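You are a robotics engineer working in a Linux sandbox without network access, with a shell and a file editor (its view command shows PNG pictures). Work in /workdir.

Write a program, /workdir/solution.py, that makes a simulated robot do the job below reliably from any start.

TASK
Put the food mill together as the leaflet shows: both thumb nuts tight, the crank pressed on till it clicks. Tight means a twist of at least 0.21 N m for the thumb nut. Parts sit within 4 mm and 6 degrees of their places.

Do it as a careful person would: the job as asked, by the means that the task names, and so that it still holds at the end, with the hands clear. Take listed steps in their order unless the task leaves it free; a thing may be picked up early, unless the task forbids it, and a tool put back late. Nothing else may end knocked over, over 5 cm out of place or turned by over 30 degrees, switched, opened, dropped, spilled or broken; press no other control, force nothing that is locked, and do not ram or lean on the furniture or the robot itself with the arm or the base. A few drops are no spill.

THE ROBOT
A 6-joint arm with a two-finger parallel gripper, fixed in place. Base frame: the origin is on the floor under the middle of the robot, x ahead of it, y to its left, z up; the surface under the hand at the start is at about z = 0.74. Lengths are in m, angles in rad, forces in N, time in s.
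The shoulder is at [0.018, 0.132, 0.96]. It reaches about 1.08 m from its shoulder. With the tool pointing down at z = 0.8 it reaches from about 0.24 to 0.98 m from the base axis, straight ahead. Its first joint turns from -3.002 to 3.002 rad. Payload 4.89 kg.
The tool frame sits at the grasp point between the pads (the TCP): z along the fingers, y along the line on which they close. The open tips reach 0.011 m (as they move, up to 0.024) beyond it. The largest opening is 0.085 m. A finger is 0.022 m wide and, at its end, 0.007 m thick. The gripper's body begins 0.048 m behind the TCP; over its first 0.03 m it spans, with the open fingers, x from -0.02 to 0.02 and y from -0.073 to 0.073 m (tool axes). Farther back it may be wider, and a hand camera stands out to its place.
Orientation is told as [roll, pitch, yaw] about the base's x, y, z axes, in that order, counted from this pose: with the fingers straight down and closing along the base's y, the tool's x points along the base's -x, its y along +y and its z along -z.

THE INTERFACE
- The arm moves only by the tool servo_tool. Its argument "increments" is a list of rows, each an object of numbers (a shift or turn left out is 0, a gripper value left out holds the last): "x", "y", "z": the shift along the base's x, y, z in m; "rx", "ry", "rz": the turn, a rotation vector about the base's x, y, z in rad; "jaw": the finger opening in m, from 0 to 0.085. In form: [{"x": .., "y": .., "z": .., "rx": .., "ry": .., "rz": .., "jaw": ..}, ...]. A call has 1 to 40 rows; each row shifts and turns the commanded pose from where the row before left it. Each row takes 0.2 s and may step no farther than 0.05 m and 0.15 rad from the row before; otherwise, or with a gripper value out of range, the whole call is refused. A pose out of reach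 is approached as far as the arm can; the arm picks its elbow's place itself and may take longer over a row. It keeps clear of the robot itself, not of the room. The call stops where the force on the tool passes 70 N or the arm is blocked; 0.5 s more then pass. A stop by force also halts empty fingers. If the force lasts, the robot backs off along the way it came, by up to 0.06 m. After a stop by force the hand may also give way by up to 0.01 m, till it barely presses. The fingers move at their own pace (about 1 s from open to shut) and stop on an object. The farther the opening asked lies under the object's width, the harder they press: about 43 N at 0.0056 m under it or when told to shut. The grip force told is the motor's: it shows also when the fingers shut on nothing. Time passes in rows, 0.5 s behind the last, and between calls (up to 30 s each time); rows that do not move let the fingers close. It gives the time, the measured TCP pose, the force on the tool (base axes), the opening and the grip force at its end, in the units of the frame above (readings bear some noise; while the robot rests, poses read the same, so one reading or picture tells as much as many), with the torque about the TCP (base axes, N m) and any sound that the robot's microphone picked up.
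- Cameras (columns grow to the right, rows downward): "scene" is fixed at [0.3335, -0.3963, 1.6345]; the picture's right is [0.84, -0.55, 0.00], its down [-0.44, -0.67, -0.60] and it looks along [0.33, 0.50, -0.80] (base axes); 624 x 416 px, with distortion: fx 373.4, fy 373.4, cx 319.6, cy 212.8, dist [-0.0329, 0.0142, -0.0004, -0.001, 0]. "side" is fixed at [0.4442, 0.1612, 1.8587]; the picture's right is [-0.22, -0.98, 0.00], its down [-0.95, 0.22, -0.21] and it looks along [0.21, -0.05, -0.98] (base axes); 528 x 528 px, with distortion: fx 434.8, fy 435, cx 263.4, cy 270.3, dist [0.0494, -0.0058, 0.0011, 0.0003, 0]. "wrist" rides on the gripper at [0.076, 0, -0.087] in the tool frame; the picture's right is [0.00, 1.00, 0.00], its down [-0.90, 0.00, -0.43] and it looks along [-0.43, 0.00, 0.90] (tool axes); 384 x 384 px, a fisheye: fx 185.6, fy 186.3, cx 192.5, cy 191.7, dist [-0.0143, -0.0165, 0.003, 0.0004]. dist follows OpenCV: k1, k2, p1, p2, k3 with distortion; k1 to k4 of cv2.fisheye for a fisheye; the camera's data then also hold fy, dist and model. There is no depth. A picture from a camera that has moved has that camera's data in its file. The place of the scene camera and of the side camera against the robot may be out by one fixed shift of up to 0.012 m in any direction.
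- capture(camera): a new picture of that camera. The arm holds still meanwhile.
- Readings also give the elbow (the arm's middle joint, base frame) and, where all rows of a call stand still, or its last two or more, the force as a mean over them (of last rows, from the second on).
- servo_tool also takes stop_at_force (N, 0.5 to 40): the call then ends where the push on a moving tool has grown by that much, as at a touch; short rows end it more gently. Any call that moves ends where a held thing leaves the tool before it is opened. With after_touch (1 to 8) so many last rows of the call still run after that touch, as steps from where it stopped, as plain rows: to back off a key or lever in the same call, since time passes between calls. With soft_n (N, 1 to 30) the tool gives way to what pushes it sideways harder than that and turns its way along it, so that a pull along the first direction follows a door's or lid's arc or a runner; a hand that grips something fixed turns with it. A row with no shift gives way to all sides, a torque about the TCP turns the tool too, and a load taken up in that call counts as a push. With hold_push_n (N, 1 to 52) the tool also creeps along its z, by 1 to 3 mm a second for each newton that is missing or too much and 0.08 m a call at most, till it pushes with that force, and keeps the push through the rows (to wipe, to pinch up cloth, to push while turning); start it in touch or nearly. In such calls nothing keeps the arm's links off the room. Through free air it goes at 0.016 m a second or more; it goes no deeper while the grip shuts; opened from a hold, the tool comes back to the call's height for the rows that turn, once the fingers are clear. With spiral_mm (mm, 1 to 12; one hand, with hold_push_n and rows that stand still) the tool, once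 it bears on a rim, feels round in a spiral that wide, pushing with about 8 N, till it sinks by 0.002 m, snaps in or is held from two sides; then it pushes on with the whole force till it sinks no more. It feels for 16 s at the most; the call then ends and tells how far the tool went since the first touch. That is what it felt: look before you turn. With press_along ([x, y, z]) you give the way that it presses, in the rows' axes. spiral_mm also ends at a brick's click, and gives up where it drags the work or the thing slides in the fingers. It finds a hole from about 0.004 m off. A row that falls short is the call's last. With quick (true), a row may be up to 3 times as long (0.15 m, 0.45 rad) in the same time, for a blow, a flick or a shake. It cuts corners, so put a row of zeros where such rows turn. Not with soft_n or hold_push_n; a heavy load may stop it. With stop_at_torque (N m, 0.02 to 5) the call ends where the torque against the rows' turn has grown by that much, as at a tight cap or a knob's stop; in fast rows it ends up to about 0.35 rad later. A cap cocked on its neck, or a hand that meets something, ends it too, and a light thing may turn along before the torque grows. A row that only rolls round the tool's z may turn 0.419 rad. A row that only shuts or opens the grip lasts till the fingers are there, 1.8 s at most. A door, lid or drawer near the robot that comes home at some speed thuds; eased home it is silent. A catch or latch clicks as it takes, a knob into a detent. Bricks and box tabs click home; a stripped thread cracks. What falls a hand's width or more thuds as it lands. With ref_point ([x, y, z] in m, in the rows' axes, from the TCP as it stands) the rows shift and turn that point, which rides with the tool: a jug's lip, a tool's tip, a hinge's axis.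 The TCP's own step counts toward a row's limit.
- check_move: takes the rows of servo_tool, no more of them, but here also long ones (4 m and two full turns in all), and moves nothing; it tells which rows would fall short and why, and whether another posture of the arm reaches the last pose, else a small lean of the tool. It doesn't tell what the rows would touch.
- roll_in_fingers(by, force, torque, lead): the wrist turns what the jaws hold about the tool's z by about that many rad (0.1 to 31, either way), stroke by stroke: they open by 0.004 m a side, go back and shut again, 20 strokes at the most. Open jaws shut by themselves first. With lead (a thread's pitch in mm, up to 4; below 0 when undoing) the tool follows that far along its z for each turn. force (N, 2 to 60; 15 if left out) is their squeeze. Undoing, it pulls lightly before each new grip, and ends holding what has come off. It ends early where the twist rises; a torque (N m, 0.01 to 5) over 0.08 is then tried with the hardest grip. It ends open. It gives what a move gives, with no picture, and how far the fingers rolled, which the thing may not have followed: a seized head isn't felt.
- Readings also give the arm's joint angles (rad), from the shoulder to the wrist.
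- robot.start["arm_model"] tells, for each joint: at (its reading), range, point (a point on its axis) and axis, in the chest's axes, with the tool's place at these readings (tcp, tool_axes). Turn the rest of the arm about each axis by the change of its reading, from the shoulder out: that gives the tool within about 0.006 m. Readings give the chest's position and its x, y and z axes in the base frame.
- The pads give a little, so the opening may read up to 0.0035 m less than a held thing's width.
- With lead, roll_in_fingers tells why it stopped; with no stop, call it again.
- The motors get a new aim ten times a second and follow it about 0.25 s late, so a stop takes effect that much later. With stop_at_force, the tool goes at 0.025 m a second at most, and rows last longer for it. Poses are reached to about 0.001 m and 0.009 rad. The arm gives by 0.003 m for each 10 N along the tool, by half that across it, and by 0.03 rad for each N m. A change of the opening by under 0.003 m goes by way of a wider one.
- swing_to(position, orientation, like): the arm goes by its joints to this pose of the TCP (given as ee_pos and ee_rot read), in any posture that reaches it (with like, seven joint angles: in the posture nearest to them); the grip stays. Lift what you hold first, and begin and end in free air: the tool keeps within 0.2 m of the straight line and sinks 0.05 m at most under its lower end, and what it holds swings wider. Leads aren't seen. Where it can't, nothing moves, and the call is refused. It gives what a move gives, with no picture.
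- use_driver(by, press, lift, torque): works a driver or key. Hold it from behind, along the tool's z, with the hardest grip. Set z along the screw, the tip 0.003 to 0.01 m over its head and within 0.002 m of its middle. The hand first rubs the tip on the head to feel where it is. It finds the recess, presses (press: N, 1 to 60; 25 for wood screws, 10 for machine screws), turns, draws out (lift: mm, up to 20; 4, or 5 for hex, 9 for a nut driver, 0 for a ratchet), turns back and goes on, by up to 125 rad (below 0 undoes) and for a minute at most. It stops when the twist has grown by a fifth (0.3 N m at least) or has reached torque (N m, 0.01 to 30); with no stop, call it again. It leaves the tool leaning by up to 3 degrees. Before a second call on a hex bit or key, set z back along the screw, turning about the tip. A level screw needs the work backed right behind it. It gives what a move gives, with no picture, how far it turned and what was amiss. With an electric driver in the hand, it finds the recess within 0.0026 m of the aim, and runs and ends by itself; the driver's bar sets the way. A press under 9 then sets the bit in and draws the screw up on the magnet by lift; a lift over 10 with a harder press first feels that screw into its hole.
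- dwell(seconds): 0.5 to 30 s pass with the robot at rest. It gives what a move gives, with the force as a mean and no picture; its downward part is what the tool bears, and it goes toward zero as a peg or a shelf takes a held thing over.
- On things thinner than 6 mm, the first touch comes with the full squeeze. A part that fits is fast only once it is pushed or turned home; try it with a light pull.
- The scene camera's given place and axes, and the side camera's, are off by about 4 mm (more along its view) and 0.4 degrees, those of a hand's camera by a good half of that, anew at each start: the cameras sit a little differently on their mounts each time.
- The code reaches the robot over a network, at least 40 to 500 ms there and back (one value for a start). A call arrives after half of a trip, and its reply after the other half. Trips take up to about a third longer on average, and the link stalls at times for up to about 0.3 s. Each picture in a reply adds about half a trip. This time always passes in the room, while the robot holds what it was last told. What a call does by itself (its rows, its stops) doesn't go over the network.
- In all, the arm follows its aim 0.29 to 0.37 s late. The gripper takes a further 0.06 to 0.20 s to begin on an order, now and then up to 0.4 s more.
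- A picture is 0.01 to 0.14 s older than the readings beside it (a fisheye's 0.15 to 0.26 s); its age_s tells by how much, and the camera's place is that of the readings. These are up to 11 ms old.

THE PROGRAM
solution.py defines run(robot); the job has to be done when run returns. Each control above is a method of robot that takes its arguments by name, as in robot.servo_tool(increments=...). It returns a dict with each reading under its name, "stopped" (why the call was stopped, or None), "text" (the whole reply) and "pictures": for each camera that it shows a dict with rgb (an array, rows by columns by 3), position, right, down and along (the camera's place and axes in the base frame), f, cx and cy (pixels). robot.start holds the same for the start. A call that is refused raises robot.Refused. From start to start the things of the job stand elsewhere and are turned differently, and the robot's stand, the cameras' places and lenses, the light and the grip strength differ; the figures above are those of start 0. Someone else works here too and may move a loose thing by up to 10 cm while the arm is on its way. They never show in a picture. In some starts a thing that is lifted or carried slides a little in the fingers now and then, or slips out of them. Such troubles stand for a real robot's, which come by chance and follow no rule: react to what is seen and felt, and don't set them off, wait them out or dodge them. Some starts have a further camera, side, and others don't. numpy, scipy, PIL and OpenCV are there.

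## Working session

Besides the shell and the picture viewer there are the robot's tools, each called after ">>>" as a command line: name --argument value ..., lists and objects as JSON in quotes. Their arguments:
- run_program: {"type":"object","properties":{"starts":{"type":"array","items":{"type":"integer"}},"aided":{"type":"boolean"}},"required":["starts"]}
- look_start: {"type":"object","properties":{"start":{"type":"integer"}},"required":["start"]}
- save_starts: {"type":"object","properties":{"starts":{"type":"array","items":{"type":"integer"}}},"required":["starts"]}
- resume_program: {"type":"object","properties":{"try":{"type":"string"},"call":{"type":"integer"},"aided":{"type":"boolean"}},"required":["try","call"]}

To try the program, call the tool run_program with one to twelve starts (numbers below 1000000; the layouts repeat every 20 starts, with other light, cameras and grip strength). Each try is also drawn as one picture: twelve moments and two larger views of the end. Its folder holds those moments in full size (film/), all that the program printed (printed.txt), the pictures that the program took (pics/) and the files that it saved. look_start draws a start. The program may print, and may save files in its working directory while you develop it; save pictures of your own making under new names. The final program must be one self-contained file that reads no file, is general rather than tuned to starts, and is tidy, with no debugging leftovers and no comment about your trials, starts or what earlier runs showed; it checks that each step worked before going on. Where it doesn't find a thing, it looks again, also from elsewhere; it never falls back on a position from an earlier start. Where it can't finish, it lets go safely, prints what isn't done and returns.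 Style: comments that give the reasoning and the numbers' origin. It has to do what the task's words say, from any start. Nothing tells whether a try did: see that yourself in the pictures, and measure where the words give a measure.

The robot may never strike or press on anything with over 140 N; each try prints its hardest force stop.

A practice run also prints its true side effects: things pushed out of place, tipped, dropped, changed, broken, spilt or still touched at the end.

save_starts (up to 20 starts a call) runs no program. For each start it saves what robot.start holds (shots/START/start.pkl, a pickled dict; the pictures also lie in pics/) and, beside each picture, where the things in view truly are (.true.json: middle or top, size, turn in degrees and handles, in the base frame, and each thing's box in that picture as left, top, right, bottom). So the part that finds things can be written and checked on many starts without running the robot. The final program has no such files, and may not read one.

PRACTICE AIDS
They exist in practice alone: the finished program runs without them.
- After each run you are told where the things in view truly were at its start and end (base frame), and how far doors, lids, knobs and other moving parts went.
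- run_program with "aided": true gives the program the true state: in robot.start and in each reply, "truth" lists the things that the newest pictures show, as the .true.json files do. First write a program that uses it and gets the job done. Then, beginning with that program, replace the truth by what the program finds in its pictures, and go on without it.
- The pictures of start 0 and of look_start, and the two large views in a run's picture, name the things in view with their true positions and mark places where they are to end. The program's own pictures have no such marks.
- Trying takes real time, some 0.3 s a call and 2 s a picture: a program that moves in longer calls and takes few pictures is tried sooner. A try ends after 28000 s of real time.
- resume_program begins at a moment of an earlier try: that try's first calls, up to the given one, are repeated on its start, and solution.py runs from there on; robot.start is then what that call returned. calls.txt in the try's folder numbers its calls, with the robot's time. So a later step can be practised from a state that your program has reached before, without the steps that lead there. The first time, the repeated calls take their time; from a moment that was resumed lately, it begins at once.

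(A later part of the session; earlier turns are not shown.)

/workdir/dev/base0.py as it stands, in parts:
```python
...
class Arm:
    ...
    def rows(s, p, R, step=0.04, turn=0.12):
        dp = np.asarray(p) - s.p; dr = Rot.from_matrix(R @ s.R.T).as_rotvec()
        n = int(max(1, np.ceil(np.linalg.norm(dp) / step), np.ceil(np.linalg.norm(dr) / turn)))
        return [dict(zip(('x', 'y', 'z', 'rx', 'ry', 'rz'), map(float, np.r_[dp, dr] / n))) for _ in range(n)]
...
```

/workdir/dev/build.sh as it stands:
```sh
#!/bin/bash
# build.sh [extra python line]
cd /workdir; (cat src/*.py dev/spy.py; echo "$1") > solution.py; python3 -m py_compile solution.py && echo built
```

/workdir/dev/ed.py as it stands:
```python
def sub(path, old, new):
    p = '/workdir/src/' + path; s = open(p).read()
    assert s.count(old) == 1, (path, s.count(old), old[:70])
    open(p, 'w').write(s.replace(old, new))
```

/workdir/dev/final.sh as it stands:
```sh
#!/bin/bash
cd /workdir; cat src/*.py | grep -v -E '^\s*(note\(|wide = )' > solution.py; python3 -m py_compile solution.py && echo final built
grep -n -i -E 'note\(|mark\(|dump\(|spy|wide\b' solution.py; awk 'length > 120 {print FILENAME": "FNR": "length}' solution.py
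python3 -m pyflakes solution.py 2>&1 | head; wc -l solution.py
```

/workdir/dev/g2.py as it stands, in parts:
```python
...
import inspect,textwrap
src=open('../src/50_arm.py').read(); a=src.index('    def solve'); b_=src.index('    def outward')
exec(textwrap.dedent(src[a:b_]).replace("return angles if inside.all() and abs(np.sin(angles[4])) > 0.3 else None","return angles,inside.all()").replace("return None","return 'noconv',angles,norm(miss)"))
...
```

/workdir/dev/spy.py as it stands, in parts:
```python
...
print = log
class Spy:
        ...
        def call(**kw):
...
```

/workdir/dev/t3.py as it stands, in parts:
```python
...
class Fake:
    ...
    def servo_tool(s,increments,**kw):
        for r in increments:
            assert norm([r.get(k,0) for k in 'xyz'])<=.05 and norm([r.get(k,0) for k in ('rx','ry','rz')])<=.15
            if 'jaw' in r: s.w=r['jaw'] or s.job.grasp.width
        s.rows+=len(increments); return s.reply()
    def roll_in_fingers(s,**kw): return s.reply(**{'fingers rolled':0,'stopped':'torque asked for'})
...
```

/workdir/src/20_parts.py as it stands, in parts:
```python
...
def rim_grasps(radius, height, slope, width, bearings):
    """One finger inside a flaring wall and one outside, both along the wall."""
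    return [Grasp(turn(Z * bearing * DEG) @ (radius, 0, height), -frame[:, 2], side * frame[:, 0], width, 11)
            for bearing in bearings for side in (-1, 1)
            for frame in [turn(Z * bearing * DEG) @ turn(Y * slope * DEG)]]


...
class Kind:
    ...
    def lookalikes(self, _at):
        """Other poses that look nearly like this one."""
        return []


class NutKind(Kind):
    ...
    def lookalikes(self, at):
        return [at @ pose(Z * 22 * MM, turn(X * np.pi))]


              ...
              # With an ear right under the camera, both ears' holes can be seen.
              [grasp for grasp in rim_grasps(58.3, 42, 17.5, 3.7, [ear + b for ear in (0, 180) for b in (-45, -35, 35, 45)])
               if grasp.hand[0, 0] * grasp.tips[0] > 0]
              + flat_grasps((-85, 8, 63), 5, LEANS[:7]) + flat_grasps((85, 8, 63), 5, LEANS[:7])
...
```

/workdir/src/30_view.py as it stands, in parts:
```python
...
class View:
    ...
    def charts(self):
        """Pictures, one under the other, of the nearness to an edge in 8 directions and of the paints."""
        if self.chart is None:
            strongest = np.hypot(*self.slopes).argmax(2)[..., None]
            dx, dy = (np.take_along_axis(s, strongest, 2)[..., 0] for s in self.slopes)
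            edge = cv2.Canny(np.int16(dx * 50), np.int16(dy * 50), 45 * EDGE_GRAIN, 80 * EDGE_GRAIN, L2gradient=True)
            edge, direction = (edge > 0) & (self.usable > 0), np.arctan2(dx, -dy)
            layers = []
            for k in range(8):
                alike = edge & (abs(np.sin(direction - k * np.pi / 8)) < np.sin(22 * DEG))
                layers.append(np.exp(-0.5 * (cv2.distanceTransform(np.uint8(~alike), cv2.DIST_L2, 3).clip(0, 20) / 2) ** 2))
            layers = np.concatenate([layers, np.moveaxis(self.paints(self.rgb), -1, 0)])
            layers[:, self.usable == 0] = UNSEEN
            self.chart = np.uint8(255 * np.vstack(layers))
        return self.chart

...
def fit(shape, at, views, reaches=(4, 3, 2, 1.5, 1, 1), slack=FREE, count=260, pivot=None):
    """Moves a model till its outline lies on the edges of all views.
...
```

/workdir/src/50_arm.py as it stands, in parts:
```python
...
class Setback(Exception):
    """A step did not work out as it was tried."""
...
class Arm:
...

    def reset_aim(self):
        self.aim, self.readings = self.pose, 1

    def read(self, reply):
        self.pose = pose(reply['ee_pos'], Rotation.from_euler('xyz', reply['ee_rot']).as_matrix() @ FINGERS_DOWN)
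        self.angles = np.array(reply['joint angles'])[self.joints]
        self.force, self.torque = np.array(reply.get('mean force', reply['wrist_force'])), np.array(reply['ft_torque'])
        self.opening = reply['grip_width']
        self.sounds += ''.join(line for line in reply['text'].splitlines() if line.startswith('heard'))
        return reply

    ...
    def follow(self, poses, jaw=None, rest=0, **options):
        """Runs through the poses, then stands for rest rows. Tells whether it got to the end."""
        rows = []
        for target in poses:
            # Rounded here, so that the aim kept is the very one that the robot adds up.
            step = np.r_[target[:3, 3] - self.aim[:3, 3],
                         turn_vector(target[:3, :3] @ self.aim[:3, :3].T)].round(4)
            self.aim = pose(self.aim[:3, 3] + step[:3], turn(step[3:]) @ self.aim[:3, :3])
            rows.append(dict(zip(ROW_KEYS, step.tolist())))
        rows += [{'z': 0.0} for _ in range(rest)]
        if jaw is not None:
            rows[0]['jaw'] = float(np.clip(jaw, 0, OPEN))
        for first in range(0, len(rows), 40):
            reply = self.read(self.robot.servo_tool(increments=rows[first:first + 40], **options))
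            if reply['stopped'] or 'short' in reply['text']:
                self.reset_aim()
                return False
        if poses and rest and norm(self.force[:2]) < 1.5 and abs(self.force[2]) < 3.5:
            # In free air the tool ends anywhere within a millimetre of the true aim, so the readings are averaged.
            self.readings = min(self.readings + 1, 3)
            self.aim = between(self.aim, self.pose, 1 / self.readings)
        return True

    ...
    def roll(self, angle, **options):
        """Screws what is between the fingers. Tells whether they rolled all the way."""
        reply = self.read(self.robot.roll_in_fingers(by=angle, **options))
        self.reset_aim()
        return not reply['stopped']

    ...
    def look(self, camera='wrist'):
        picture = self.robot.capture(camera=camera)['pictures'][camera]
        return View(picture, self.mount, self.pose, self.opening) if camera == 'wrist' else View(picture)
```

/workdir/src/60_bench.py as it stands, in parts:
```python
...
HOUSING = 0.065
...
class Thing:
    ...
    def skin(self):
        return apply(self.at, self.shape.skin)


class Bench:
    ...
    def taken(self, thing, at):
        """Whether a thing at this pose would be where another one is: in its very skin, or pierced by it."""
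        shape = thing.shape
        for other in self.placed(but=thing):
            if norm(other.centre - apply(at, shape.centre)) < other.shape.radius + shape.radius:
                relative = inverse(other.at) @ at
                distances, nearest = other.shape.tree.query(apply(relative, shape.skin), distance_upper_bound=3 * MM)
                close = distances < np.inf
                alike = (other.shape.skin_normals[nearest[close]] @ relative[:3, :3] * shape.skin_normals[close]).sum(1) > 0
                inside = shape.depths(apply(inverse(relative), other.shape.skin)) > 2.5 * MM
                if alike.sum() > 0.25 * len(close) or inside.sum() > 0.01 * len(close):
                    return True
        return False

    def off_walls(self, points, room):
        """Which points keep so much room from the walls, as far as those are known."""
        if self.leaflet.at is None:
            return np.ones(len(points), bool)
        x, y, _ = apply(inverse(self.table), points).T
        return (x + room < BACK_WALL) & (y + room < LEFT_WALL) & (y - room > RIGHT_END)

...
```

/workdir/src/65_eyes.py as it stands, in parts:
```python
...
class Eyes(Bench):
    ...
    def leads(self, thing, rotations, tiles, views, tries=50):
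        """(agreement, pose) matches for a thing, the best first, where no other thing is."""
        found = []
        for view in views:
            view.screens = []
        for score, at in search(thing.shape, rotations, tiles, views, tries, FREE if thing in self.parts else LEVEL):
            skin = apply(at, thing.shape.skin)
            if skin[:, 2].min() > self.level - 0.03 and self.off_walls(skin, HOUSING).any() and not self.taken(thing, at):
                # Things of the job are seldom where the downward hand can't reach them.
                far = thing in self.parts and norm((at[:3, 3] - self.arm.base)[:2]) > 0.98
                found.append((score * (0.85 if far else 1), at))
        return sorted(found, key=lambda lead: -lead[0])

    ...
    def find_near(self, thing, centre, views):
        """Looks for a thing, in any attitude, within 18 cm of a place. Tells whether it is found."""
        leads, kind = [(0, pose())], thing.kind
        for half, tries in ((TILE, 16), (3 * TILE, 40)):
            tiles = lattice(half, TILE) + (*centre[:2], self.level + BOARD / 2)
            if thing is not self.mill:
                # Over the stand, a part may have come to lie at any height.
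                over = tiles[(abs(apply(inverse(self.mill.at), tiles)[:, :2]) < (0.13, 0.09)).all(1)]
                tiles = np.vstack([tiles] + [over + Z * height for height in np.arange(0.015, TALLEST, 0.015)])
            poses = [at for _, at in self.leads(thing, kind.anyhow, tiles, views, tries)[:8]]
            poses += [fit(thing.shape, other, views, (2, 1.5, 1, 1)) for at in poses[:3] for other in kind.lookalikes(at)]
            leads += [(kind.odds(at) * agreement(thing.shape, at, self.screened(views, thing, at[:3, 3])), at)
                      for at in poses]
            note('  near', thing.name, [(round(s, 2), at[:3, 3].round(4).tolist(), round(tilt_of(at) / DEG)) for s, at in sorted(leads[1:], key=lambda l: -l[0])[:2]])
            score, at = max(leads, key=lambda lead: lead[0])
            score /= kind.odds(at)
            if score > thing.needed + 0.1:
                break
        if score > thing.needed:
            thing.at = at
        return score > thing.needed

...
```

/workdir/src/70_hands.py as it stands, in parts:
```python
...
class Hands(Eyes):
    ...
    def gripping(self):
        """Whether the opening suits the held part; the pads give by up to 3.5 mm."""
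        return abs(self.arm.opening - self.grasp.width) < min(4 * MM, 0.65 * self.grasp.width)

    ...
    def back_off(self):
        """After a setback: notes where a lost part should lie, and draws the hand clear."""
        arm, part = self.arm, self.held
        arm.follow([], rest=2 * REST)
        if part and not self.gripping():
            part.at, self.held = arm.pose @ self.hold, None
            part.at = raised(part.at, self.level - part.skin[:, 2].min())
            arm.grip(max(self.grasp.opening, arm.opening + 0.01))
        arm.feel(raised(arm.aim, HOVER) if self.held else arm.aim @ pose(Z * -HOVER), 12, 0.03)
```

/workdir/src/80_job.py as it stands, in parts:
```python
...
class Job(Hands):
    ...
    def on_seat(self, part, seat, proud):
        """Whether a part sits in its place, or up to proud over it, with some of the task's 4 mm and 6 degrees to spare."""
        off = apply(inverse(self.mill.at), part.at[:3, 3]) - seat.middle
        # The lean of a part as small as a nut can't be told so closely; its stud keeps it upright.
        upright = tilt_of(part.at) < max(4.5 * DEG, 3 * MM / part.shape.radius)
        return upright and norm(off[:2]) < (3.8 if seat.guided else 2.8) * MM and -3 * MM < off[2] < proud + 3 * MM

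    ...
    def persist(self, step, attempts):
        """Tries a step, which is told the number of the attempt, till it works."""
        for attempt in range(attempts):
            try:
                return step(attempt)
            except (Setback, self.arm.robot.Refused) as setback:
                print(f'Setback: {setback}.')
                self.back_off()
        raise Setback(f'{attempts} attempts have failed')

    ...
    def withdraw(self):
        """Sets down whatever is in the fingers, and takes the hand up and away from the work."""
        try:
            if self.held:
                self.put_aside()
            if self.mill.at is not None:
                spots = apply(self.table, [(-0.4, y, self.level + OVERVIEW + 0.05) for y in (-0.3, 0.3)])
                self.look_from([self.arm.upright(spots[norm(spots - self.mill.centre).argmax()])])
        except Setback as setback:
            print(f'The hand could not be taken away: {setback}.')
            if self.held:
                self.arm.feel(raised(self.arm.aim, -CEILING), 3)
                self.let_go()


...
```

```bash
cd /workdir/dev && python3 - <<'EOF'
from ed import sub
sub('20_parts.py', """              [grasp for grasp in rim_grasps(58.3, 42, 17.5, 3.7, [ear + b for ear in (0, 180) for b in (-45, -35, 35, 45)])
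""", """              [grasp for grasp in rim_grasps(58.3, 42, 17.5, 3.7, (-45, -35, 35, 45, 135, 145, 215, 225))
""")
sub('30_view.py', """                layers.append(np.exp(-0.5 * (cv2.distanceTransform(np.uint8(~alike), cv2.DIST_L2, 3).clip(0, 20) / 2) ** 2))
""", """                distances = cv2.distanceTransform(np.uint8(~alike), cv2.DIST_L2, 3).clip(0, 20)
                layers.append(np.exp(-0.5 * (distances / 2) ** 2))
""")
sub('60_bench.py', """                alike = (other.shape.skin_normals[nearest[close]] @ relative[:3, :3] * shape.skin_normals[close]).sum(1) > 0
""", """                normals = other.shape.skin_normals[nearest[close]] @ relative[:3, :3]
                alike = (normals * shape.skin_normals[close]).sum(1) > 0
""")
sub('65_eyes.py', """            if skin[:, 2].min() > self.level - 0.03 and self.off_walls(skin, HOUSING).any() and not self.taken(thing, at):
""", """            on_table = skin[:, 2].min() > self.level - 0.03 and self.off_walls(skin, HOUSING).any()
            if on_table and not self.taken(thing, at):
""")
sub('65_eyes.py', """            poses += [fit(thing.shape, other, views, (2, 1.5, 1, 1)) for at in poses[:3] for other in kind.lookalikes(at)]
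""", """            poses += [fit(thing.shape, other, views, (2, 1.5, 1, 1))
                      for at in poses[:3] for other in kind.lookalikes(at)]
""")
sub('80_job.py', '''        """Whether a part sits in its place, or up to proud over it, with some of the task's 4 mm and 6 degrees to spare."""
''', '''        """Whether a part sits in its place, or up to proud over it, well within the task's 4 mm and 6 degrees."""
''')
# refusals become setbacks in one place
sub('50_arm.py', """    def reset_aim(self):
""", """    def call(self, control, **arguments):
        try:
            return getattr(self.robot, control)(**arguments)
        except self.robot.Refused as refusal:
            self.reset_aim()
            raise Setback(f'the robot refused: {refusal}') from refusal

    def reset_aim(self):
""")
sub('50_arm.py', "self.robot.servo_tool(increments=rows[first:first + 40], **options)", "self.call('servo_tool', increments=rows[first:first + 40], **options)")
sub('50_arm.py', "self.robot.roll_in_fingers(by=angle, **options)", "self.call('roll_in_fingers', by=angle, **options)")
sub('50_arm.py', "self.robot.capture(camera=camera)", "self.call('capture', camera=camera)")
sub('80_job.py', "            except (Setback, self.arm.robot.Refused) as setback:", "            except Setback as setback:")
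EOF
cd ..; dev/final.sh | grep -v '^[0-9]*:'; cat > dev/unused.py <<'EOF'
import ast, collections, re
s = open('/workdir/solution.py').read(); t = ast.parse(s)
use = collections.Counter()
for n in ast.walk(t):
    if isinstance(n, ast.Name) and isinstance(n.ctx, ast.Load): use[n.id] += 1
    if isinstance(n, ast.Attribute) and isinstance(n.ctx, ast.Load): use[n.attr] += 1
for n in ast.walk(t):
    if isinstance(n, (ast.FunctionDef, ast.ClassDef)) and not use[n.name] and not n.name.startswith('__'): print('def', n.name)
    if isinstance(n, ast.Name) and isinstance(n.ctx, ast.Store) and not use[n.id] and n.id != '_': print('name', n.id, n.lineno)
    if isinstance(n, ast.Attribute) and isinstance(n.ctx, ast.Store) and not use[n.attr]: print('attr', n.attr, n.lineno)
    if isinstance(n, ast.FunctionDef):
        loads = {m.id for m in ast.walk(n) if isinstance(m, ast.Name) and isinstance(m.ctx, ast.Load)}
        for a in n.args.args:
            if a.arg not in loads and a.arg != 'self' and a.arg[0] != '_': print('arg', n.name, a.arg)
        for m in ast.walk(n):
            if isinstance(m, ast.Name) and isinstance(m.ctx, ast.Store) and m.id not in loads and m.id != '_': print('local', n.name, m.id)
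EOF
python3 dev/unused.py
```

```text
final built
python3.13: No module named pyflakes
1881 solution.py
def run
```

>>> run_program --starts '[200,201,202,203,204,205,206,207,208,209,210,211]'

```text
start 200: the program ran to its end; ended at 1058 s after 407 calls; force stops 0; side effects: none; picture: runs/050_start200/film.png
truly, at the start (base frame, m): mill stand middle [0.605, 0.195, 0.823], turned 13.0 degrees; pulp bowl middle [0.578, 0.412, 0.776], turned 54.0 degrees; mill hopper middle [0.778, 0.493, 0.782], turned -88.0 degrees; sieve disc middle [0.573, 0.012, 0.759], turned -16.0 degrees; mill rotor middle [0.513, -0.196, 0.788], turned -105.0 degrees; bridge bar middle [0.84, -0.113, 0.769], turned -91.0 degrees; thumb nut middle [0.698, -0.26, 0.751], turned 34.0 degrees; thumb nut middle [0.753, -0.148, 0.758], turned -143.0 degrees; mill crank middle [0.976, -0.136, 0.766], turned 42.0 degrees; bowl board middle [0.698, 0.49, 0.745], turned -88.0 degrees
truly, at the end (base frame, m): mill stand middle [0.605, 0.195, 0.823], turned 13.0 degrees; pulp bowl middle [0.605, 0.196, 0.78], turned 43.0 degrees; mill hopper middle [0.605, 0.195, 0.842], turned -167.0 degrees; sieve disc middle [0.604, 0.195, 0.823], turned 5.0 degrees; mill rotor middle [0.604, 0.195, 0.869], turned -67.0 degrees; bridge bar middle [0.603, 0.195, 0.88], turned 13.0 degrees; thumb nut middle [0.692, 0.215, 0.893], turned 96.0 degrees; thumb nut middle [0.517, 0.175, 0.893], turned -82.0 degrees; mill crank middle [0.634, 0.201, 0.932], turned 12.0 degrees; bowl board middle [0.698, 0.49, 0.745], turned -88.0 degrees; blue t-shirt middle [0.704, 0.76, 0.772], its own corners (two of the hem, then the upper outer ends) [[0.7, 0.839, 0.741], [0.708, 0.767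, 0.741], [0.606, 0.711, 0.741], [0.781, 0.815, 0.741]], the middle of its top edge [0.682, 0.676, 0.745], 20% lying open
The bowl is on.
The hopper is on.
The sieve disc is on.
The rotor is on.
The bridge bar is on.
The thumb nut bears 0.45 N m.
The thumb nut is on.
The thumb nut bears 0.47 N m.
The thumb nut is on.
The crank is on.
The food mill is together: both thumb nuts are tight and the crank has clicked on.

start 201: the program ran to its end; ended at 1088 s after 493 calls; force stops 0; side effects: none; picture: runs/050_start201/film.png
truly, at the start (base frame, m): mill stand middle [0.705, -0.005, 0.823], turned -90.0 degrees; pulp bowl middle [0.588, 0.315, 0.776], turned 74.0 degrees; mill hopper middle [0.795, 0.245, 0.782], turned 103.0 degrees; sieve disc middle [0.609, -0.223, 0.759], turned -12.0 degrees; mill rotor middle [0.745, -0.235, 0.804], turned -180.0 degrees; bridge bar middle [0.85, -0.31, 0.769], turned -90.0 degrees; thumb nut middle [0.751, -0.153, 0.748], turned -51.0 degrees; thumb nut middle [0.586, -0.324, 0.758], turned 115.0 degrees; mill crank middle [0.857, -0.08, 0.762], turned -105.0 degrees; mill parts board middle [0.725, -0.31, 0.754], turned -90.0 degrees
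truly, at the end (base frame, m): mill stand middle [0.705, -0.005, 0.823], turned -90.0 degrees; pulp bowl middle [0.704, -0.005, 0.78], turned -21.0 degrees; mill hopper middle [0.704, -0.006, 0.842], turned 90.0 degrees; sieve disc middle [0.705, -0.005, 0.823], turned -4.0 degrees; mill rotor middle [0.704, -0.005, 0.868], turned -171.0 degrees; bridge bar middle [0.704, -0.004, 0.88], turned -90.0 degrees; thumb nut middle [0.705, -0.095, 0.893], turned 109.0 degrees; thumb nut middle [0.705, 0.085, 0.893], turned 146.0 degrees; mill crank middle [0.705, -0.035, 0.932], turned -90.0 degrees; mill parts board middle [0.725, -0.31, 0.754], turned -90.0 degrees; checked tea towel middle [0.68, -0.578, 0.766], its own corners [[0.692, -0.51, 0.741], [0.585, -0.544, 0.741], [0.62, -0.638, 0.741], [0.705, -0.53, 0.778]], 21% lying open
The bowl is on.
The hopper is on.
The sieve disc is on.
The rotor is on.
The bridge bar is on.
The thumb nut bears 0.45 N m.
The thumb nut is on.
The thumb nut bears 0.42 N m.
The thumb nut is on.
The crank is on.
The food mill is together: both thumb nuts are tight and the crank has clicked on.

start 202: the program ran to its end; ended at 1124 s after 382 calls; force stops 0; side effects: none; picture: runs/050_start202/film.png
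truly, at the start (base frame, m): mill stand middle [0.565, -0.102, 0.823], turned 46.0 degrees; pulp bowl middle [0.598, 0.226, 0.776], turned 38.0 degrees; mill hopper middle [0.811, 0.232, 0.782], turned 4.0 degrees; sieve disc middle [0.538, -0.306, 0.756], turned -93.0 degrees; mill rotor middle [0.839, -0.155, 0.789], turned 114.0 degrees; bridge bar middle [0.85, -0.41, 0.769], turned -90.0 degrees; thumb nut middle [0.744, -0.214, 0.748], turned 141.0 degrees; thumb nut middle [0.674, -0.301, 0.758], turned -92.0 degrees; mill crank middle [0.55, -0.442, 0.767], turned 165.0 degrees
truly, at the end (base frame, m): mill stand middle [0.564, -0.102, 0.823], turned 46.0 degrees; pulp bowl middle [0.564, -0.1, 0.78], turned 51.0 degrees; mill hopper middle [0.565, -0.101, 0.842], turned 46.0 degrees; sieve disc middle [0.564, -0.101, 0.823], turned 1.0 degrees; mill rotor middle [0.564, -0.102, 0.869], turned 105.0 degrees; bridge bar middle [0.564, -0.101, 0.88], turned 46.0 degrees; thumb nut middle [0.501, -0.166, 0.893], turned 88.0 degrees; thumb nut middle [0.627, -0.037, 0.893], turned -119.0 degrees; mill crank middle [0.543, -0.124, 0.932], turned -134.0 degrees; mill parts board middle [0.725, -0.41, 0.754], turned -90.0 degrees; checked tea towel middle [0.68, -0.678, 0.766], its own corners [[0.692, -0.61, 0.741], [0.585, -0.644, 0.741], [0.62, -0.738, 0.741], [0.705, -0.63, 0.778]], 21% lying open
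The bowl is on.
The hopper is on.
The sieve disc is on.
The rotor is on.
The bridge bar is on.
The thumb nut bears 0.47 N m.
The thumb nut is on.
The thumb nut bears 0.47 N m.
The thumb nut is on.
The crank is on.
The food mill is together: both thumb nuts are tight and the crank has clicked on.

start 203: the program ran to its end; ended at 1115 s after 418 calls; force stops 0; side effects: none; picture: runs/050_start203/film.png
truly, at the start (base frame, m): mill stand middle [0.684, 0.152, 0.823], turned 101.0 degrees; pulp bowl middle [0.414, 0.332, 0.771], turned 145.0 degrees; mill hopper middle [0.755, 0.497, 0.782], turned 161.0 degrees; sieve disc middle [0.503, 0.116, 0.749], turned -155.0 degrees; mill rotor middle [0.644, -0.084, 0.804], turned 180.0 degrees; bridge bar middle [0.749, -0.159, 0.769], turned -90.0 degrees; thumb nut middle [0.677, 0.007, 0.753], turned -175.0 degrees; thumb nut middle [0.678, -0.267, 0.758], turned 24.0 degrees; mill crank middle [0.584, -0.008, 0.762], turned -177.0 degrees; mill parts board middle [0.624, -0.159, 0.754], turned -90.0 degrees
truly, at the end (base frame, m): mill stand middle [0.684, 0.152, 0.823], turned 101.0 degrees; pulp bowl middle [0.684, 0.151, 0.78], turned 51.0 degrees; mill hopper middle [0.684, 0.153, 0.842], turned 101.0 degrees; sieve disc middle [0.684, 0.153, 0.823], turned -111.0 degrees; mill rotor middle [0.684, 0.152, 0.869], turned -141.0 degrees; bridge bar middle [0.683, 0.153, 0.88], turned -79.0 degrees; thumb nut middle [0.701, 0.064, 0.893], turned 171.0 degrees; thumb nut middle [0.666, 0.24, 0.893], turned 78.0 degrees; mill crank middle [0.69, 0.122, 0.932], turned -79.0 degrees; mill parts board middle [0.624, -0.159, 0.754], turned -90.0 degrees; checked tea towel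 middle [0.58, -0.428, 0.766], its own corners [[0.592, -0.36, 0.741], [0.485, -0.394, 0.741], [0.52, -0.488, 0.741], [0.605, -0.38, 0.778]], 21% lying open
The bowl is on.
The hopper is on.
The sieve disc is on.
The rotor is on.
The bridge bar is on.
The thumb nut bears 0.46 N m.
The thumb nut is on.
Setback: the fingers met something at the thumb nut.
The thumb nut bears 0.46 N m.
The thumb nut is on.
The crank is on.
The food mill is together: both thumb nuts are tight and the crank has clicked on.

start 204: the program ran to its end; ended at 1064 s after 405 calls; force stops 0; side effects: none; picture: runs/050_start204/film.png
truly, at the start (base frame, m): mill stand middle [0.571, -0.058, 0.823], turned -157.0 degrees; pulp bowl middle [0.524, 0.23, 0.776], turned -116.0 degrees; mill hopper middle [0.851, 0.28, 0.781], turned 180.0 degrees; sieve disc middle [0.575, -0.285, 0.759], turned 180.0 degrees; mill rotor middle [0.888, -0.403, 0.792], turned 86.0 degrees; bridge bar middle [0.8, -0.36, 0.769], turned -90.0 degrees; thumb nut middle [0.696, -0.258, 0.758], turned -112.0 degrees; thumb nut middle [0.527, -0.403, 0.758], turned 2.0 degrees; mill crank middle [0.678, -0.411, 0.772], turned 69.0 degrees
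truly, at the end (base frame, m): mill stand middle [0.571, -0.058, 0.823], turned -157.0 degrees; pulp bowl middle [0.571, -0.058, 0.78], turned -134.0 degrees; mill hopper middle [0.571, -0.058, 0.842], turned -157.0 degrees; sieve disc middle [0.57, -0.059, 0.823], turned -153.0 degrees; mill rotor middle [0.571, -0.059, 0.869], turned 83.0 degrees; bridge bar middle [0.57, -0.058, 0.88], turned 23.0 degrees; thumb nut middle [0.654, -0.023, 0.893], turned -89.0 degrees; thumb nut middle [0.488, -0.093, 0.893], turned 3.0 degrees; mill crank middle [0.6, -0.047, 0.931], turned 23.0 degrees; bowl board middle [0.676, 0.258, 0.745], turned -87.0 degrees; blue t-shirt middle [0.654, 0.51, 0.772], its own corners (two of the hem, then the upper outer ends) [[0.65, 0.589, 0.741], [0.658, 0.517, 0.741], [0.556, 0.461, 0.741], [0.731, 0.565, 0.741]], the middle of its top edge [0.632, 0.426, 0.745], 20% lying open
The bowl is on.
The hopper is on.
The sieve disc is on.
The rotor is on.
The bridge bar is on.
The thumb nut bears 0.45 N m.
The thumb nut is on.
The thumb nut bears 0.46 N m.
The thumb nut is on.
The crank is on.
The food mill is together: both thumb nuts are tight and the crank has clicked on.

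start 205: the program ran to its end; ended at 1139 s after 408 calls; force stops 0; side effects: none; picture: runs/050_start205/film.png
truly, at the start (base frame, m): mill stand middle [0.711, 0.032, 0.823], turned -93.0 degrees; pulp bowl middle [0.531, 0.304, 0.772], turned -106.0 degrees; mill hopper middle [0.746, 0.32, 0.782], turned 1.0 degrees; sieve disc middle [0.575, -0.322, 0.759], turned -53.0 degrees; mill rotor middle [0.557, -0.016, 0.789], turned 100.0 degrees; bridge bar middle [0.85, -0.26, 0.769], turned -90.0 degrees; thumb nut middle [0.734, -0.397, 0.758], turned -50.0 degrees; thumb nut middle [0.542, -0.111, 0.748], turned -112.0 degrees; mill crank middle [0.864, -0.049, 0.762], turned -34.0 degrees; mill parts board middle [0.725, -0.26, 0.754], turned -90.0 degrees
truly, at the end (base frame, m): mill stand middle [0.711, 0.032, 0.823], turned -93.0 degrees; pulp bowl middle [0.711, 0.032, 0.78], turned -36.0 degrees; mill hopper middle [0.711, 0.033, 0.842], turned -93.0 degrees; sieve disc middle [0.71, 0.033, 0.823], turned -3.0 degrees; mill rotor middle [0.71, 0.032, 0.869], turned 107.0 degrees; bridge bar middle [0.711, 0.032, 0.88], turned -93.0 degrees; thumb nut middle [0.706, -0.058, 0.893], turned -50.0 degrees; thumb nut middle [0.715, 0.122, 0.893], turned 167.0 degrees; mill crank middle [0.707, 0.001, 0.932], turned -95.0 degrees; bowl board middle [0.719, 0.36, 0.745], turned -89.0 degrees; blue t-shirt middle [0.704, 0.61, 0.772], its own corners (two of the hem, then the upper outer ends) [[0.7, 0.689, 0.741], [0.708, 0.617, 0.741], [0.606, 0.561, 0.741], [0.781, 0.665, 0.741]], the middle of its top edge [0.682, 0.526, 0.745], 20% lying open
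The bowl is on.
The hopper is on.
The sieve disc is on.
The rotor is on.
The bridge bar is on.
The thumb nut bears 0.46 N m.
The thumb nut is on.
The thumb nut bears 0.48 N m.
The thumb nut is on.
The crank is on.
The food mill is together: both thumb nuts are tight and the crank has clicked on.

start 206: the program ran to its end; ended at 1002 s after 388 calls; force stops 0; side effects: none; picture: runs/050_start206/film.png
truly, at the start (base frame, m): mill stand middle [0.492, 0.184, 0.823], turned -180.0 degrees; pulp bowl middle [0.552, 0.365, 0.776], turned 72.0 degrees; mill hopper middle [0.72, 0.461, 0.782], turned -89.0 degrees; sieve disc middle [0.441, 0.014, 0.754], turned 161.0 degrees; mill rotor middle [0.695, 0.147, 0.789], turned -6.0 degrees; bridge bar middle [0.75, -0.16, 0.769], turned -90.0 degrees; thumb nut middle [0.47, -0.17, 0.758], turned 127.0 degrees; thumb nut middle [0.684, -0.159, 0.758], turned -152.0 degrees; mill crank middle [0.642, 0.011, 0.752], turned -30.0 degrees; mill parts board middle [0.625, -0.16, 0.754], turned -90.0 degrees
truly, at the end (base frame, m): mill stand middle [0.491, 0.184, 0.823], turned -180.0 degrees; pulp bowl middle [0.492, 0.184, 0.78], turned 42.0 degrees; mill hopper middle [0.491, 0.184, 0.842], turned -179.0 degrees; sieve disc middle [0.492, 0.183, 0.823], turned -169.0 degrees; mill rotor middle [0.491, 0.184, 0.868], turned 0.0 degrees; bridge bar middle [0.491, 0.183, 0.88], turned 0.0 degrees; thumb nut middle [0.402, 0.183, 0.893], turned 150.0 degrees; thumb nut middle [0.581, 0.185, 0.893], turned 156.0 degrees; mill crank middle [0.521, 0.184, 0.932], turned 1.0 degrees; mill parts board middle [0.625, -0.16, 0.754], turned -90.0 degrees; checked tea towel middle [0.58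, -0.428, 0.766], its own corners [[0.592, -0.36, 0.741], [0.485, -0.394, 0.741], [0.52, -0.488, 0.741], [0.605, -0.38, 0.778]], 21% lying open
The bowl is on.
The hopper is on.
The sieve disc is on.
The rotor is on.
The bridge bar is on.
The thumb nut bears 0.47 N m.
The thumb nut is on.
The thumb nut bears 0.45 N m.
The thumb nut is on.
The crank is on.
The food mill is together: both thumb nuts are tight and the crank has clicked on.

start 207: the program ran to its end; ended at 1076 s after 430 calls; force stops 0; side effects: none; picture: runs/050_start207/film.png
truly, at the start (base frame, m): mill stand middle [0.676, 0.151, 0.823], turned 11.0 degrees; pulp bowl middle [0.448, 0.382, 0.774], turned -106.0 degrees; mill hopper middle [0.717, 0.498, 0.782], turned 5.0 degrees; sieve disc middle [0.431, -0.008, 0.755], turned 174.0 degrees; mill rotor middle [0.561, -0.144, 0.799], turned 40.0 degrees; bridge bar middle [0.75, -0.16, 0.769], turned -90.0 degrees; thumb nut middle [0.581, -0.257, 0.758], turned 90.0 degrees; thumb nut middle [0.487, -0.315, 0.748], turned -29.0 degrees; mill crank middle [0.872, -0.132, 0.77], turned -161.0 degrees; mill parts board middle [0.625, -0.16, 0.754], turned -90.0 degrees; checked tea towel middle [0.58, -0.428, 0.766], its own corners [[0.592, -0.36, 0.741], [0.485, -0.394, 0.741], [0.52, -0.488, 0.741], [0.605, -0.38, 0.778]], 21% lying open; long white dish middle [0.88, -0.237, 0.748], turned -98.0 degrees
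truly, at the end (base frame, m): mill stand middle [0.676, 0.151, 0.823], turned 11.0 degrees; pulp bowl middle [0.677, 0.15, 0.78], turned -137.0 degrees; mill hopper middle [0.676, 0.151, 0.842], turned 11.0 degrees; sieve disc middle [0.678, 0.151, 0.823], turned -176.0 degrees; mill rotor middle [0.677, 0.151, 0.869], turned 71.0 degrees; bridge bar middle [0.677, 0.151, 0.88], turned 11.0 degrees; thumb nut middle [0.588, 0.134, 0.893], turned 69.0 degrees; thumb nut middle [0.765, 0.168, 0.893], turned 34.0 degrees; mill crank middle [0.646, 0.145, 0.931], turned -169.0 degrees; mill parts board middle [0.625, -0.16, 0.754], turned -90.0 degrees; checked tea towel middle [0.58, -0.428, 0.766], its own corners [[0.592, -0.36, 0.741], [0.485, -0.394, 0.741], [0.52, -0.488, 0.741], [0.605, -0.38, 0.778]], 21% lying open
The bowl is on.
The hopper is on.
The sieve disc is on.
The rotor is on.
Setback: the arm stopped on its way.
The bridge bar is on.
The thumb nut bears 0.46 N m.
The thumb nut is on.
The thumb nut bears 0.45 N m.
The thumb nut is on.
The crank is on.
The food mill is together: both thumb nuts are tight and the crank has clicked on.

start 208: the program ran to its end; ended at 1229 s after 568 calls; force stops 0; side effects: none; picture: runs/050_start208/film.png
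truly, at the start (base frame, m): mill stand middle [0.654, -0.008, 0.823], turned -8.0 degrees; pulp bowl middle [0.578, 0.214, 0.776], turned -43.0 degrees; mill hopper middle [0.802, 0.338, 0.782], turned -4.0 degrees; sieve disc middle [0.529, -0.178, 0.755], turned -3.0 degrees; mill rotor middle [0.735, -0.187, 0.798], turned 162.0 degrees; bridge bar middle [0.846, -0.305, 0.769], turned -89.0 degrees; thumb nut middle [0.938, -0.311, 0.755], turned 59.0 degrees; thumb nut middle [0.566, -0.305, 0.758], turned -163.0 degrees; mill crank middle [0.861, -0.029, 0.762], turned 143.0 degrees; bowl board middle [0.738, 0.269, 0.745], turned -92.0 degrees
truly, at the end (base frame, m): mill stand middle [0.654, -0.008, 0.823], turned -8.0 degrees; pulp bowl middle [0.654, -0.007, 0.78], turned -51.0 degrees; mill hopper middle [0.655, -0.009, 0.842], turned -8.0 degrees; sieve disc middle [0.655, -0.008, 0.823], turned -29.0 degrees; mill rotor middle [0.654, -0.008, 0.869], turned 171.0 degrees; bridge bar middle [0.655, -0.009, 0.88], turned -8.0 degrees; thumb nut middle [0.565, 0.005, 0.893], turned 61.0 degrees; thumb nut middle [0.743, -0.021, 0.893], turned -139.0 degrees; mill crank middle [0.623, -0.003, 0.932], turned 171.0 degrees; bowl board middle [0.738, 0.269, 0.745], turned -92.0 degrees; blue t-shirt middle [0.704, 0.56, 0.772], its own corners (two of the hem, then the upper outer ends) [[0.7, 0.639, 0.741], [0.708, 0.567, 0.741], [0.606, 0.511, 0.741], [0.781, 0.615, 0.741]], the middle of its top edge [0.682, 0.476, 0.745], 20% lying open
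The bowl is on.
Setback: the hopper is no longer where it was.
The hopper is on.
The sieve disc is on.
The rotor is on.
The bridge bar is on.
The thumb nut bears 0.37 N m.
The thumb nut is on.
The thumb nut bears 0.39 N m.
The thumb nut is on.
The crank is on.
The food mill is together: both thumb nuts are tight and the crank has clicked on.

start 209: the program ran to its end; ended at 1045 s after 389 calls; force stops 0; side effects: none; picture: runs/050_start209/film.png
truly, at the start (base frame, m): mill stand middle [0.632, 0.141, 0.823], turned 94.0 degrees; pulp bowl middle [0.522, 0.42, 0.773], turned 157.0 degrees; mill hopper middle [0.753, 0.483, 0.782], turned -135.0 degrees; sieve disc middle [0.596, -0.101, 0.759], turned 74.0 degrees; mill rotor middle [0.57, -0.228, 0.799], turned 92.0 degrees; bridge bar middle [0.85, -0.16, 0.769], turned -90.0 degrees; thumb nut middle [0.716, -0.025, 0.758], turned 158.0 degrees; thumb nut middle [0.782, -0.064, 0.758], turned 145.0 degrees; mill crank middle [0.813, 0.154, 0.762], turned 58.0 degrees
truly, at the end (base frame, m): mill stand middle [0.632, 0.141, 0.823], turned 94.0 degrees; pulp bowl middle [0.631, 0.14, 0.78], turned 64.0 degrees; mill hopper middle [0.631, 0.14, 0.842], turned -86.0 degrees; sieve disc middle [0.632, 0.14, 0.823], turned 130.0 degrees; mill rotor middle [0.632, 0.14, 0.868], turned 134.0 degrees; bridge bar middle [0.631, 0.141, 0.88], turned -86.0 degrees; thumb nut middle [0.638, 0.051, 0.893], turned 116.0 degrees; thumb nut middle [0.625, 0.231, 0.893], turned 174.0 degrees; mill crank middle [0.635, 0.111, 0.932], turned -85.0 degrees; bowl board middle [0.702, 0.454, 0.745], turned -86.0 degrees; blue t-shirt middle [0.705, 0.71, 0.772], its own corners (two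 of the hem, then the upper outer ends) [[0.7, 0.789, 0.741], [0.709, 0.717, 0.741], [0.606, 0.66, 0.741], [0.781, 0.764, 0.741]], the middle of its top edge [0.682, 0.626, 0.745], 20% lying open
The bowl is on.
The hopper is on.
The sieve disc is on.
The rotor is on.
The bridge bar is on.
Setback: the thumb nut is no longer where it was.
The thumb nut bears 0.46 N m.
The thumb nut is on.
The thumb nut bears 0.48 N m.
The thumb nut is on.
The crank is on.
The food mill is together: both thumb nuts are tight and the crank has clicked on.

start 210: the program ran to its end; ended at 1346 s after 469 calls; force stops 0; side effects: none; picture: runs/050_start210/film.png
truly, at the start (base frame, m): mill stand middle [0.658, -0.021, 0.823], turned 161.0 degrees; pulp bowl middle [0.455, 0.32, 0.775], turned -153.0 degrees; mill hopper middle [0.792, 0.31, 0.782], turned 179.0 degrees; sieve disc middle [0.445, -0.373, 0.757], turned -131.0 degrees; mill rotor middle [0.64, -0.248, 0.804], turned -179.0 degrees; bridge bar middle [0.746, -0.32, 0.769], turned -89.0 degrees; thumb nut middle [0.475, -0.13, 0.748], turned 30.0 degrees; thumb nut middle [0.673, -0.445, 0.758], turned 39.0 degrees; mill crank middle [0.799, -0.375, 0.763], turned -106.0 degrees; bowl board middle [0.628, 0.315, 0.745], turned -90.0 degrees
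truly, at the end (base frame, m): mill stand middle [0.658, -0.021, 0.823], turned 160.0 degrees; pulp bowl middle [0.658, -0.022, 0.78], turned 134.0 degrees; mill hopper middle [0.658, -0.022, 0.842], turned 160.0 degrees; sieve disc middle [0.658, -0.021, 0.823], turned -99.0 degrees; mill rotor middle [0.658, -0.021, 0.868], turned -162.0 degrees; bridge bar middle [0.657, -0.021, 0.88], turned -20.0 degrees; thumb nut middle [0.573, 0.009, 0.893], turned 52.0 degrees; thumb nut middle [0.743, -0.052, 0.893], turned 19.0 degrees; mill crank middle [0.686, -0.031, 0.932], turned -20.0 degrees; bowl board middle [0.628, 0.315, 0.745], turned -90.0 degrees; blue t-shirt middle [0.604, 0.56, 0.772], its own corners (two of the hem, then the upper outer ends) [[0.6, 0.639, 0.741], [0.608, 0.567, 0.741], [0.506, 0.511, 0.741], [0.681, 0.615, 0.741]], the middle of its top edge [0.582, 0.476, 0.745], 20% lying open
The bowl is on.
The hopper is on.
The sieve disc is on.
The rotor is on.
The bridge bar is on.
The thumb nut bears 0.48 N m.
The thumb nut is on.
The thumb nut bears 0.49 N m.
The thumb nut is on.
The crank is on.
The food mill is together: both thumb nuts are tight and the crank has clicked on.

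start 211: the program ran to its end; ended at 985 s after 358 calls; force stops 0; side effects: none; picture: runs/050_start211/film.png
truly, at the start (base frame, m): mill stand middle [0.647, 0.079, 0.823], turned 158.0 degrees; pulp bowl middle [0.531, 0.358, 0.776], turned 47.0 degrees; mill hopper middle [0.785, 0.431, 0.782], turned -173.0 degrees; sieve disc middle [0.493, -0.115, 0.756], turned 30.0 degrees; mill rotor middle [0.691, -0.384, 0.799], turned -131.0 degrees; bridge bar middle [0.8, -0.26, 0.769], turned -90.0 degrees; thumb nut middle [0.663, -0.109, 0.75], turned 154.0 degrees; thumb nut middle [0.735, -0.177, 0.758], turned 123.0 degrees; mill crank middle [0.493, -0.282, 0.767], turned -161.0 degrees; mill parts board middle [0.675, -0.26, 0.754], turned -90.0 degrees
truly, at the end (base frame, m): mill stand middle [0.647, 0.079, 0.823], turned 158.0 degrees; pulp bowl middle [0.646, 0.079, 0.78], turned 22.0 degrees; mill hopper middle [0.647, 0.078, 0.842], turned 158.0 degrees; sieve disc middle [0.647, 0.08, 0.823], turned 68.0 degrees; mill rotor middle [0.647, 0.08, 0.869], turned -103.0 degrees; bridge bar middle [0.648, 0.079, 0.88], turned -22.0 degrees; thumb nut middle [0.73, 0.045, 0.893], turned -170.0 degrees; thumb nut middle [0.564, 0.113, 0.893], turned 87.0 degrees; mill crank middle [0.62, 0.092, 0.932], turned 156.0 degrees; mill parts board middle [0.675, -0.26, 0.754], turned -90.0 degrees; checked tea towel middle [0.63, -0.528, 0.766], its own corners [[0.642, -0.46, 0.741], [0.535, -0.494, 0.741], [0.57, -0.588, 0.741], [0.655, -0.48, 0.778]], 21% lying open
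The bowl is on.
The hopper is on.
The sieve disc is on.
The rotor is on.
The bridge bar is on.
The thumb nut bears 0.46 N m.
The thumb nut is on.
The thumb nut bears 0.45 N m.
The thumb nut is on.
The crank is on.
The food mill is together: both thumb nuts are tight and the crank has clicked on.
```

```bash
cd /workdir && cp solution.py old/final_1.py && rm -rf old/src_g && mkdir old/src_g && cp src/*.py old/src_g/ && ls runs/050_start207 runs/050_start207/film && grep -n -i -E 'left|stopp|heard' runs/050_start207/calls.txt | head; head -5 runs/050_start207/calls.txt | cut -c1-200; df -h . | tail -1
```

```text
runs/050_start207:
calls.txt
film
film.png
pics
printed.txt
solution.py

runs/050_start207/film:
00_0s.png
01_22s.png
02_76s.png
03_131s.png
04_168s.png
05_215s.png
06_310s.png
07_383s.png
08_481s.png
09_690s.png
10_901s.png
11_1076s.png
1 3.8 s servo_tool
2 3.9 s capture
3 4.1 s capture
4 8.5 s servo_tool
5 8.7 s capture
/dev/vda        252G   13G   69G  16% /
```

View /workdir/runs/050_start207/film.png

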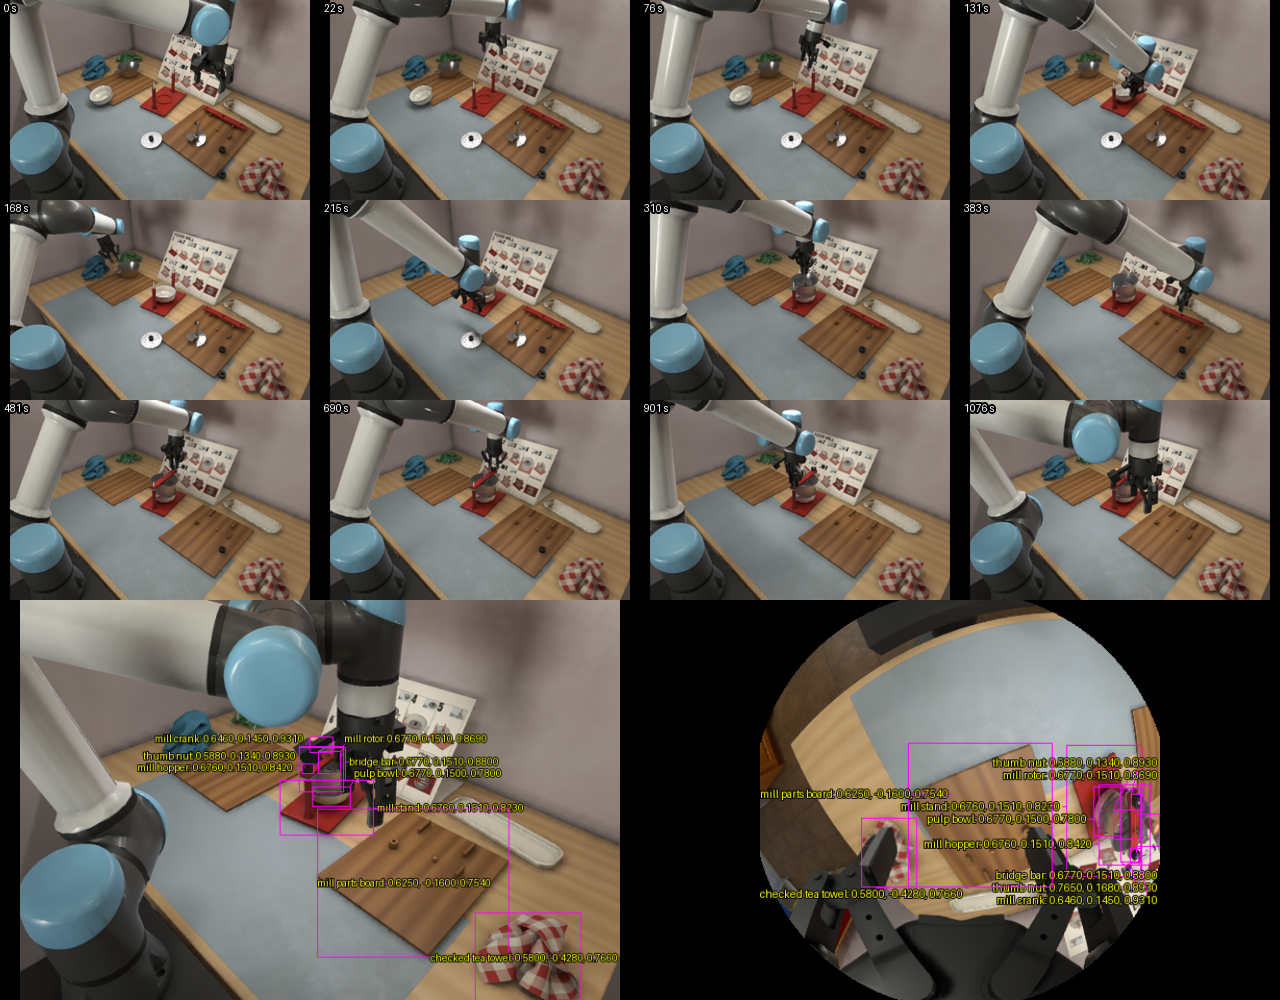

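```bash
cd /workdir/dev && python3 - <<'EOF'
from ed import sub
sub('70_hands.py', """        if part and not self.gripping():
""", """        if part and not self.gripping():
            print(f'The fingers have lost the {part.name}.')
""")
EOF
cd ..; dev/build.sh "drops(('bowl','hopper','sieve disc','rotor','bridge bar','thumb nut','crank'), 0.7, 0.1, 0.8)"
```

```text
built
```

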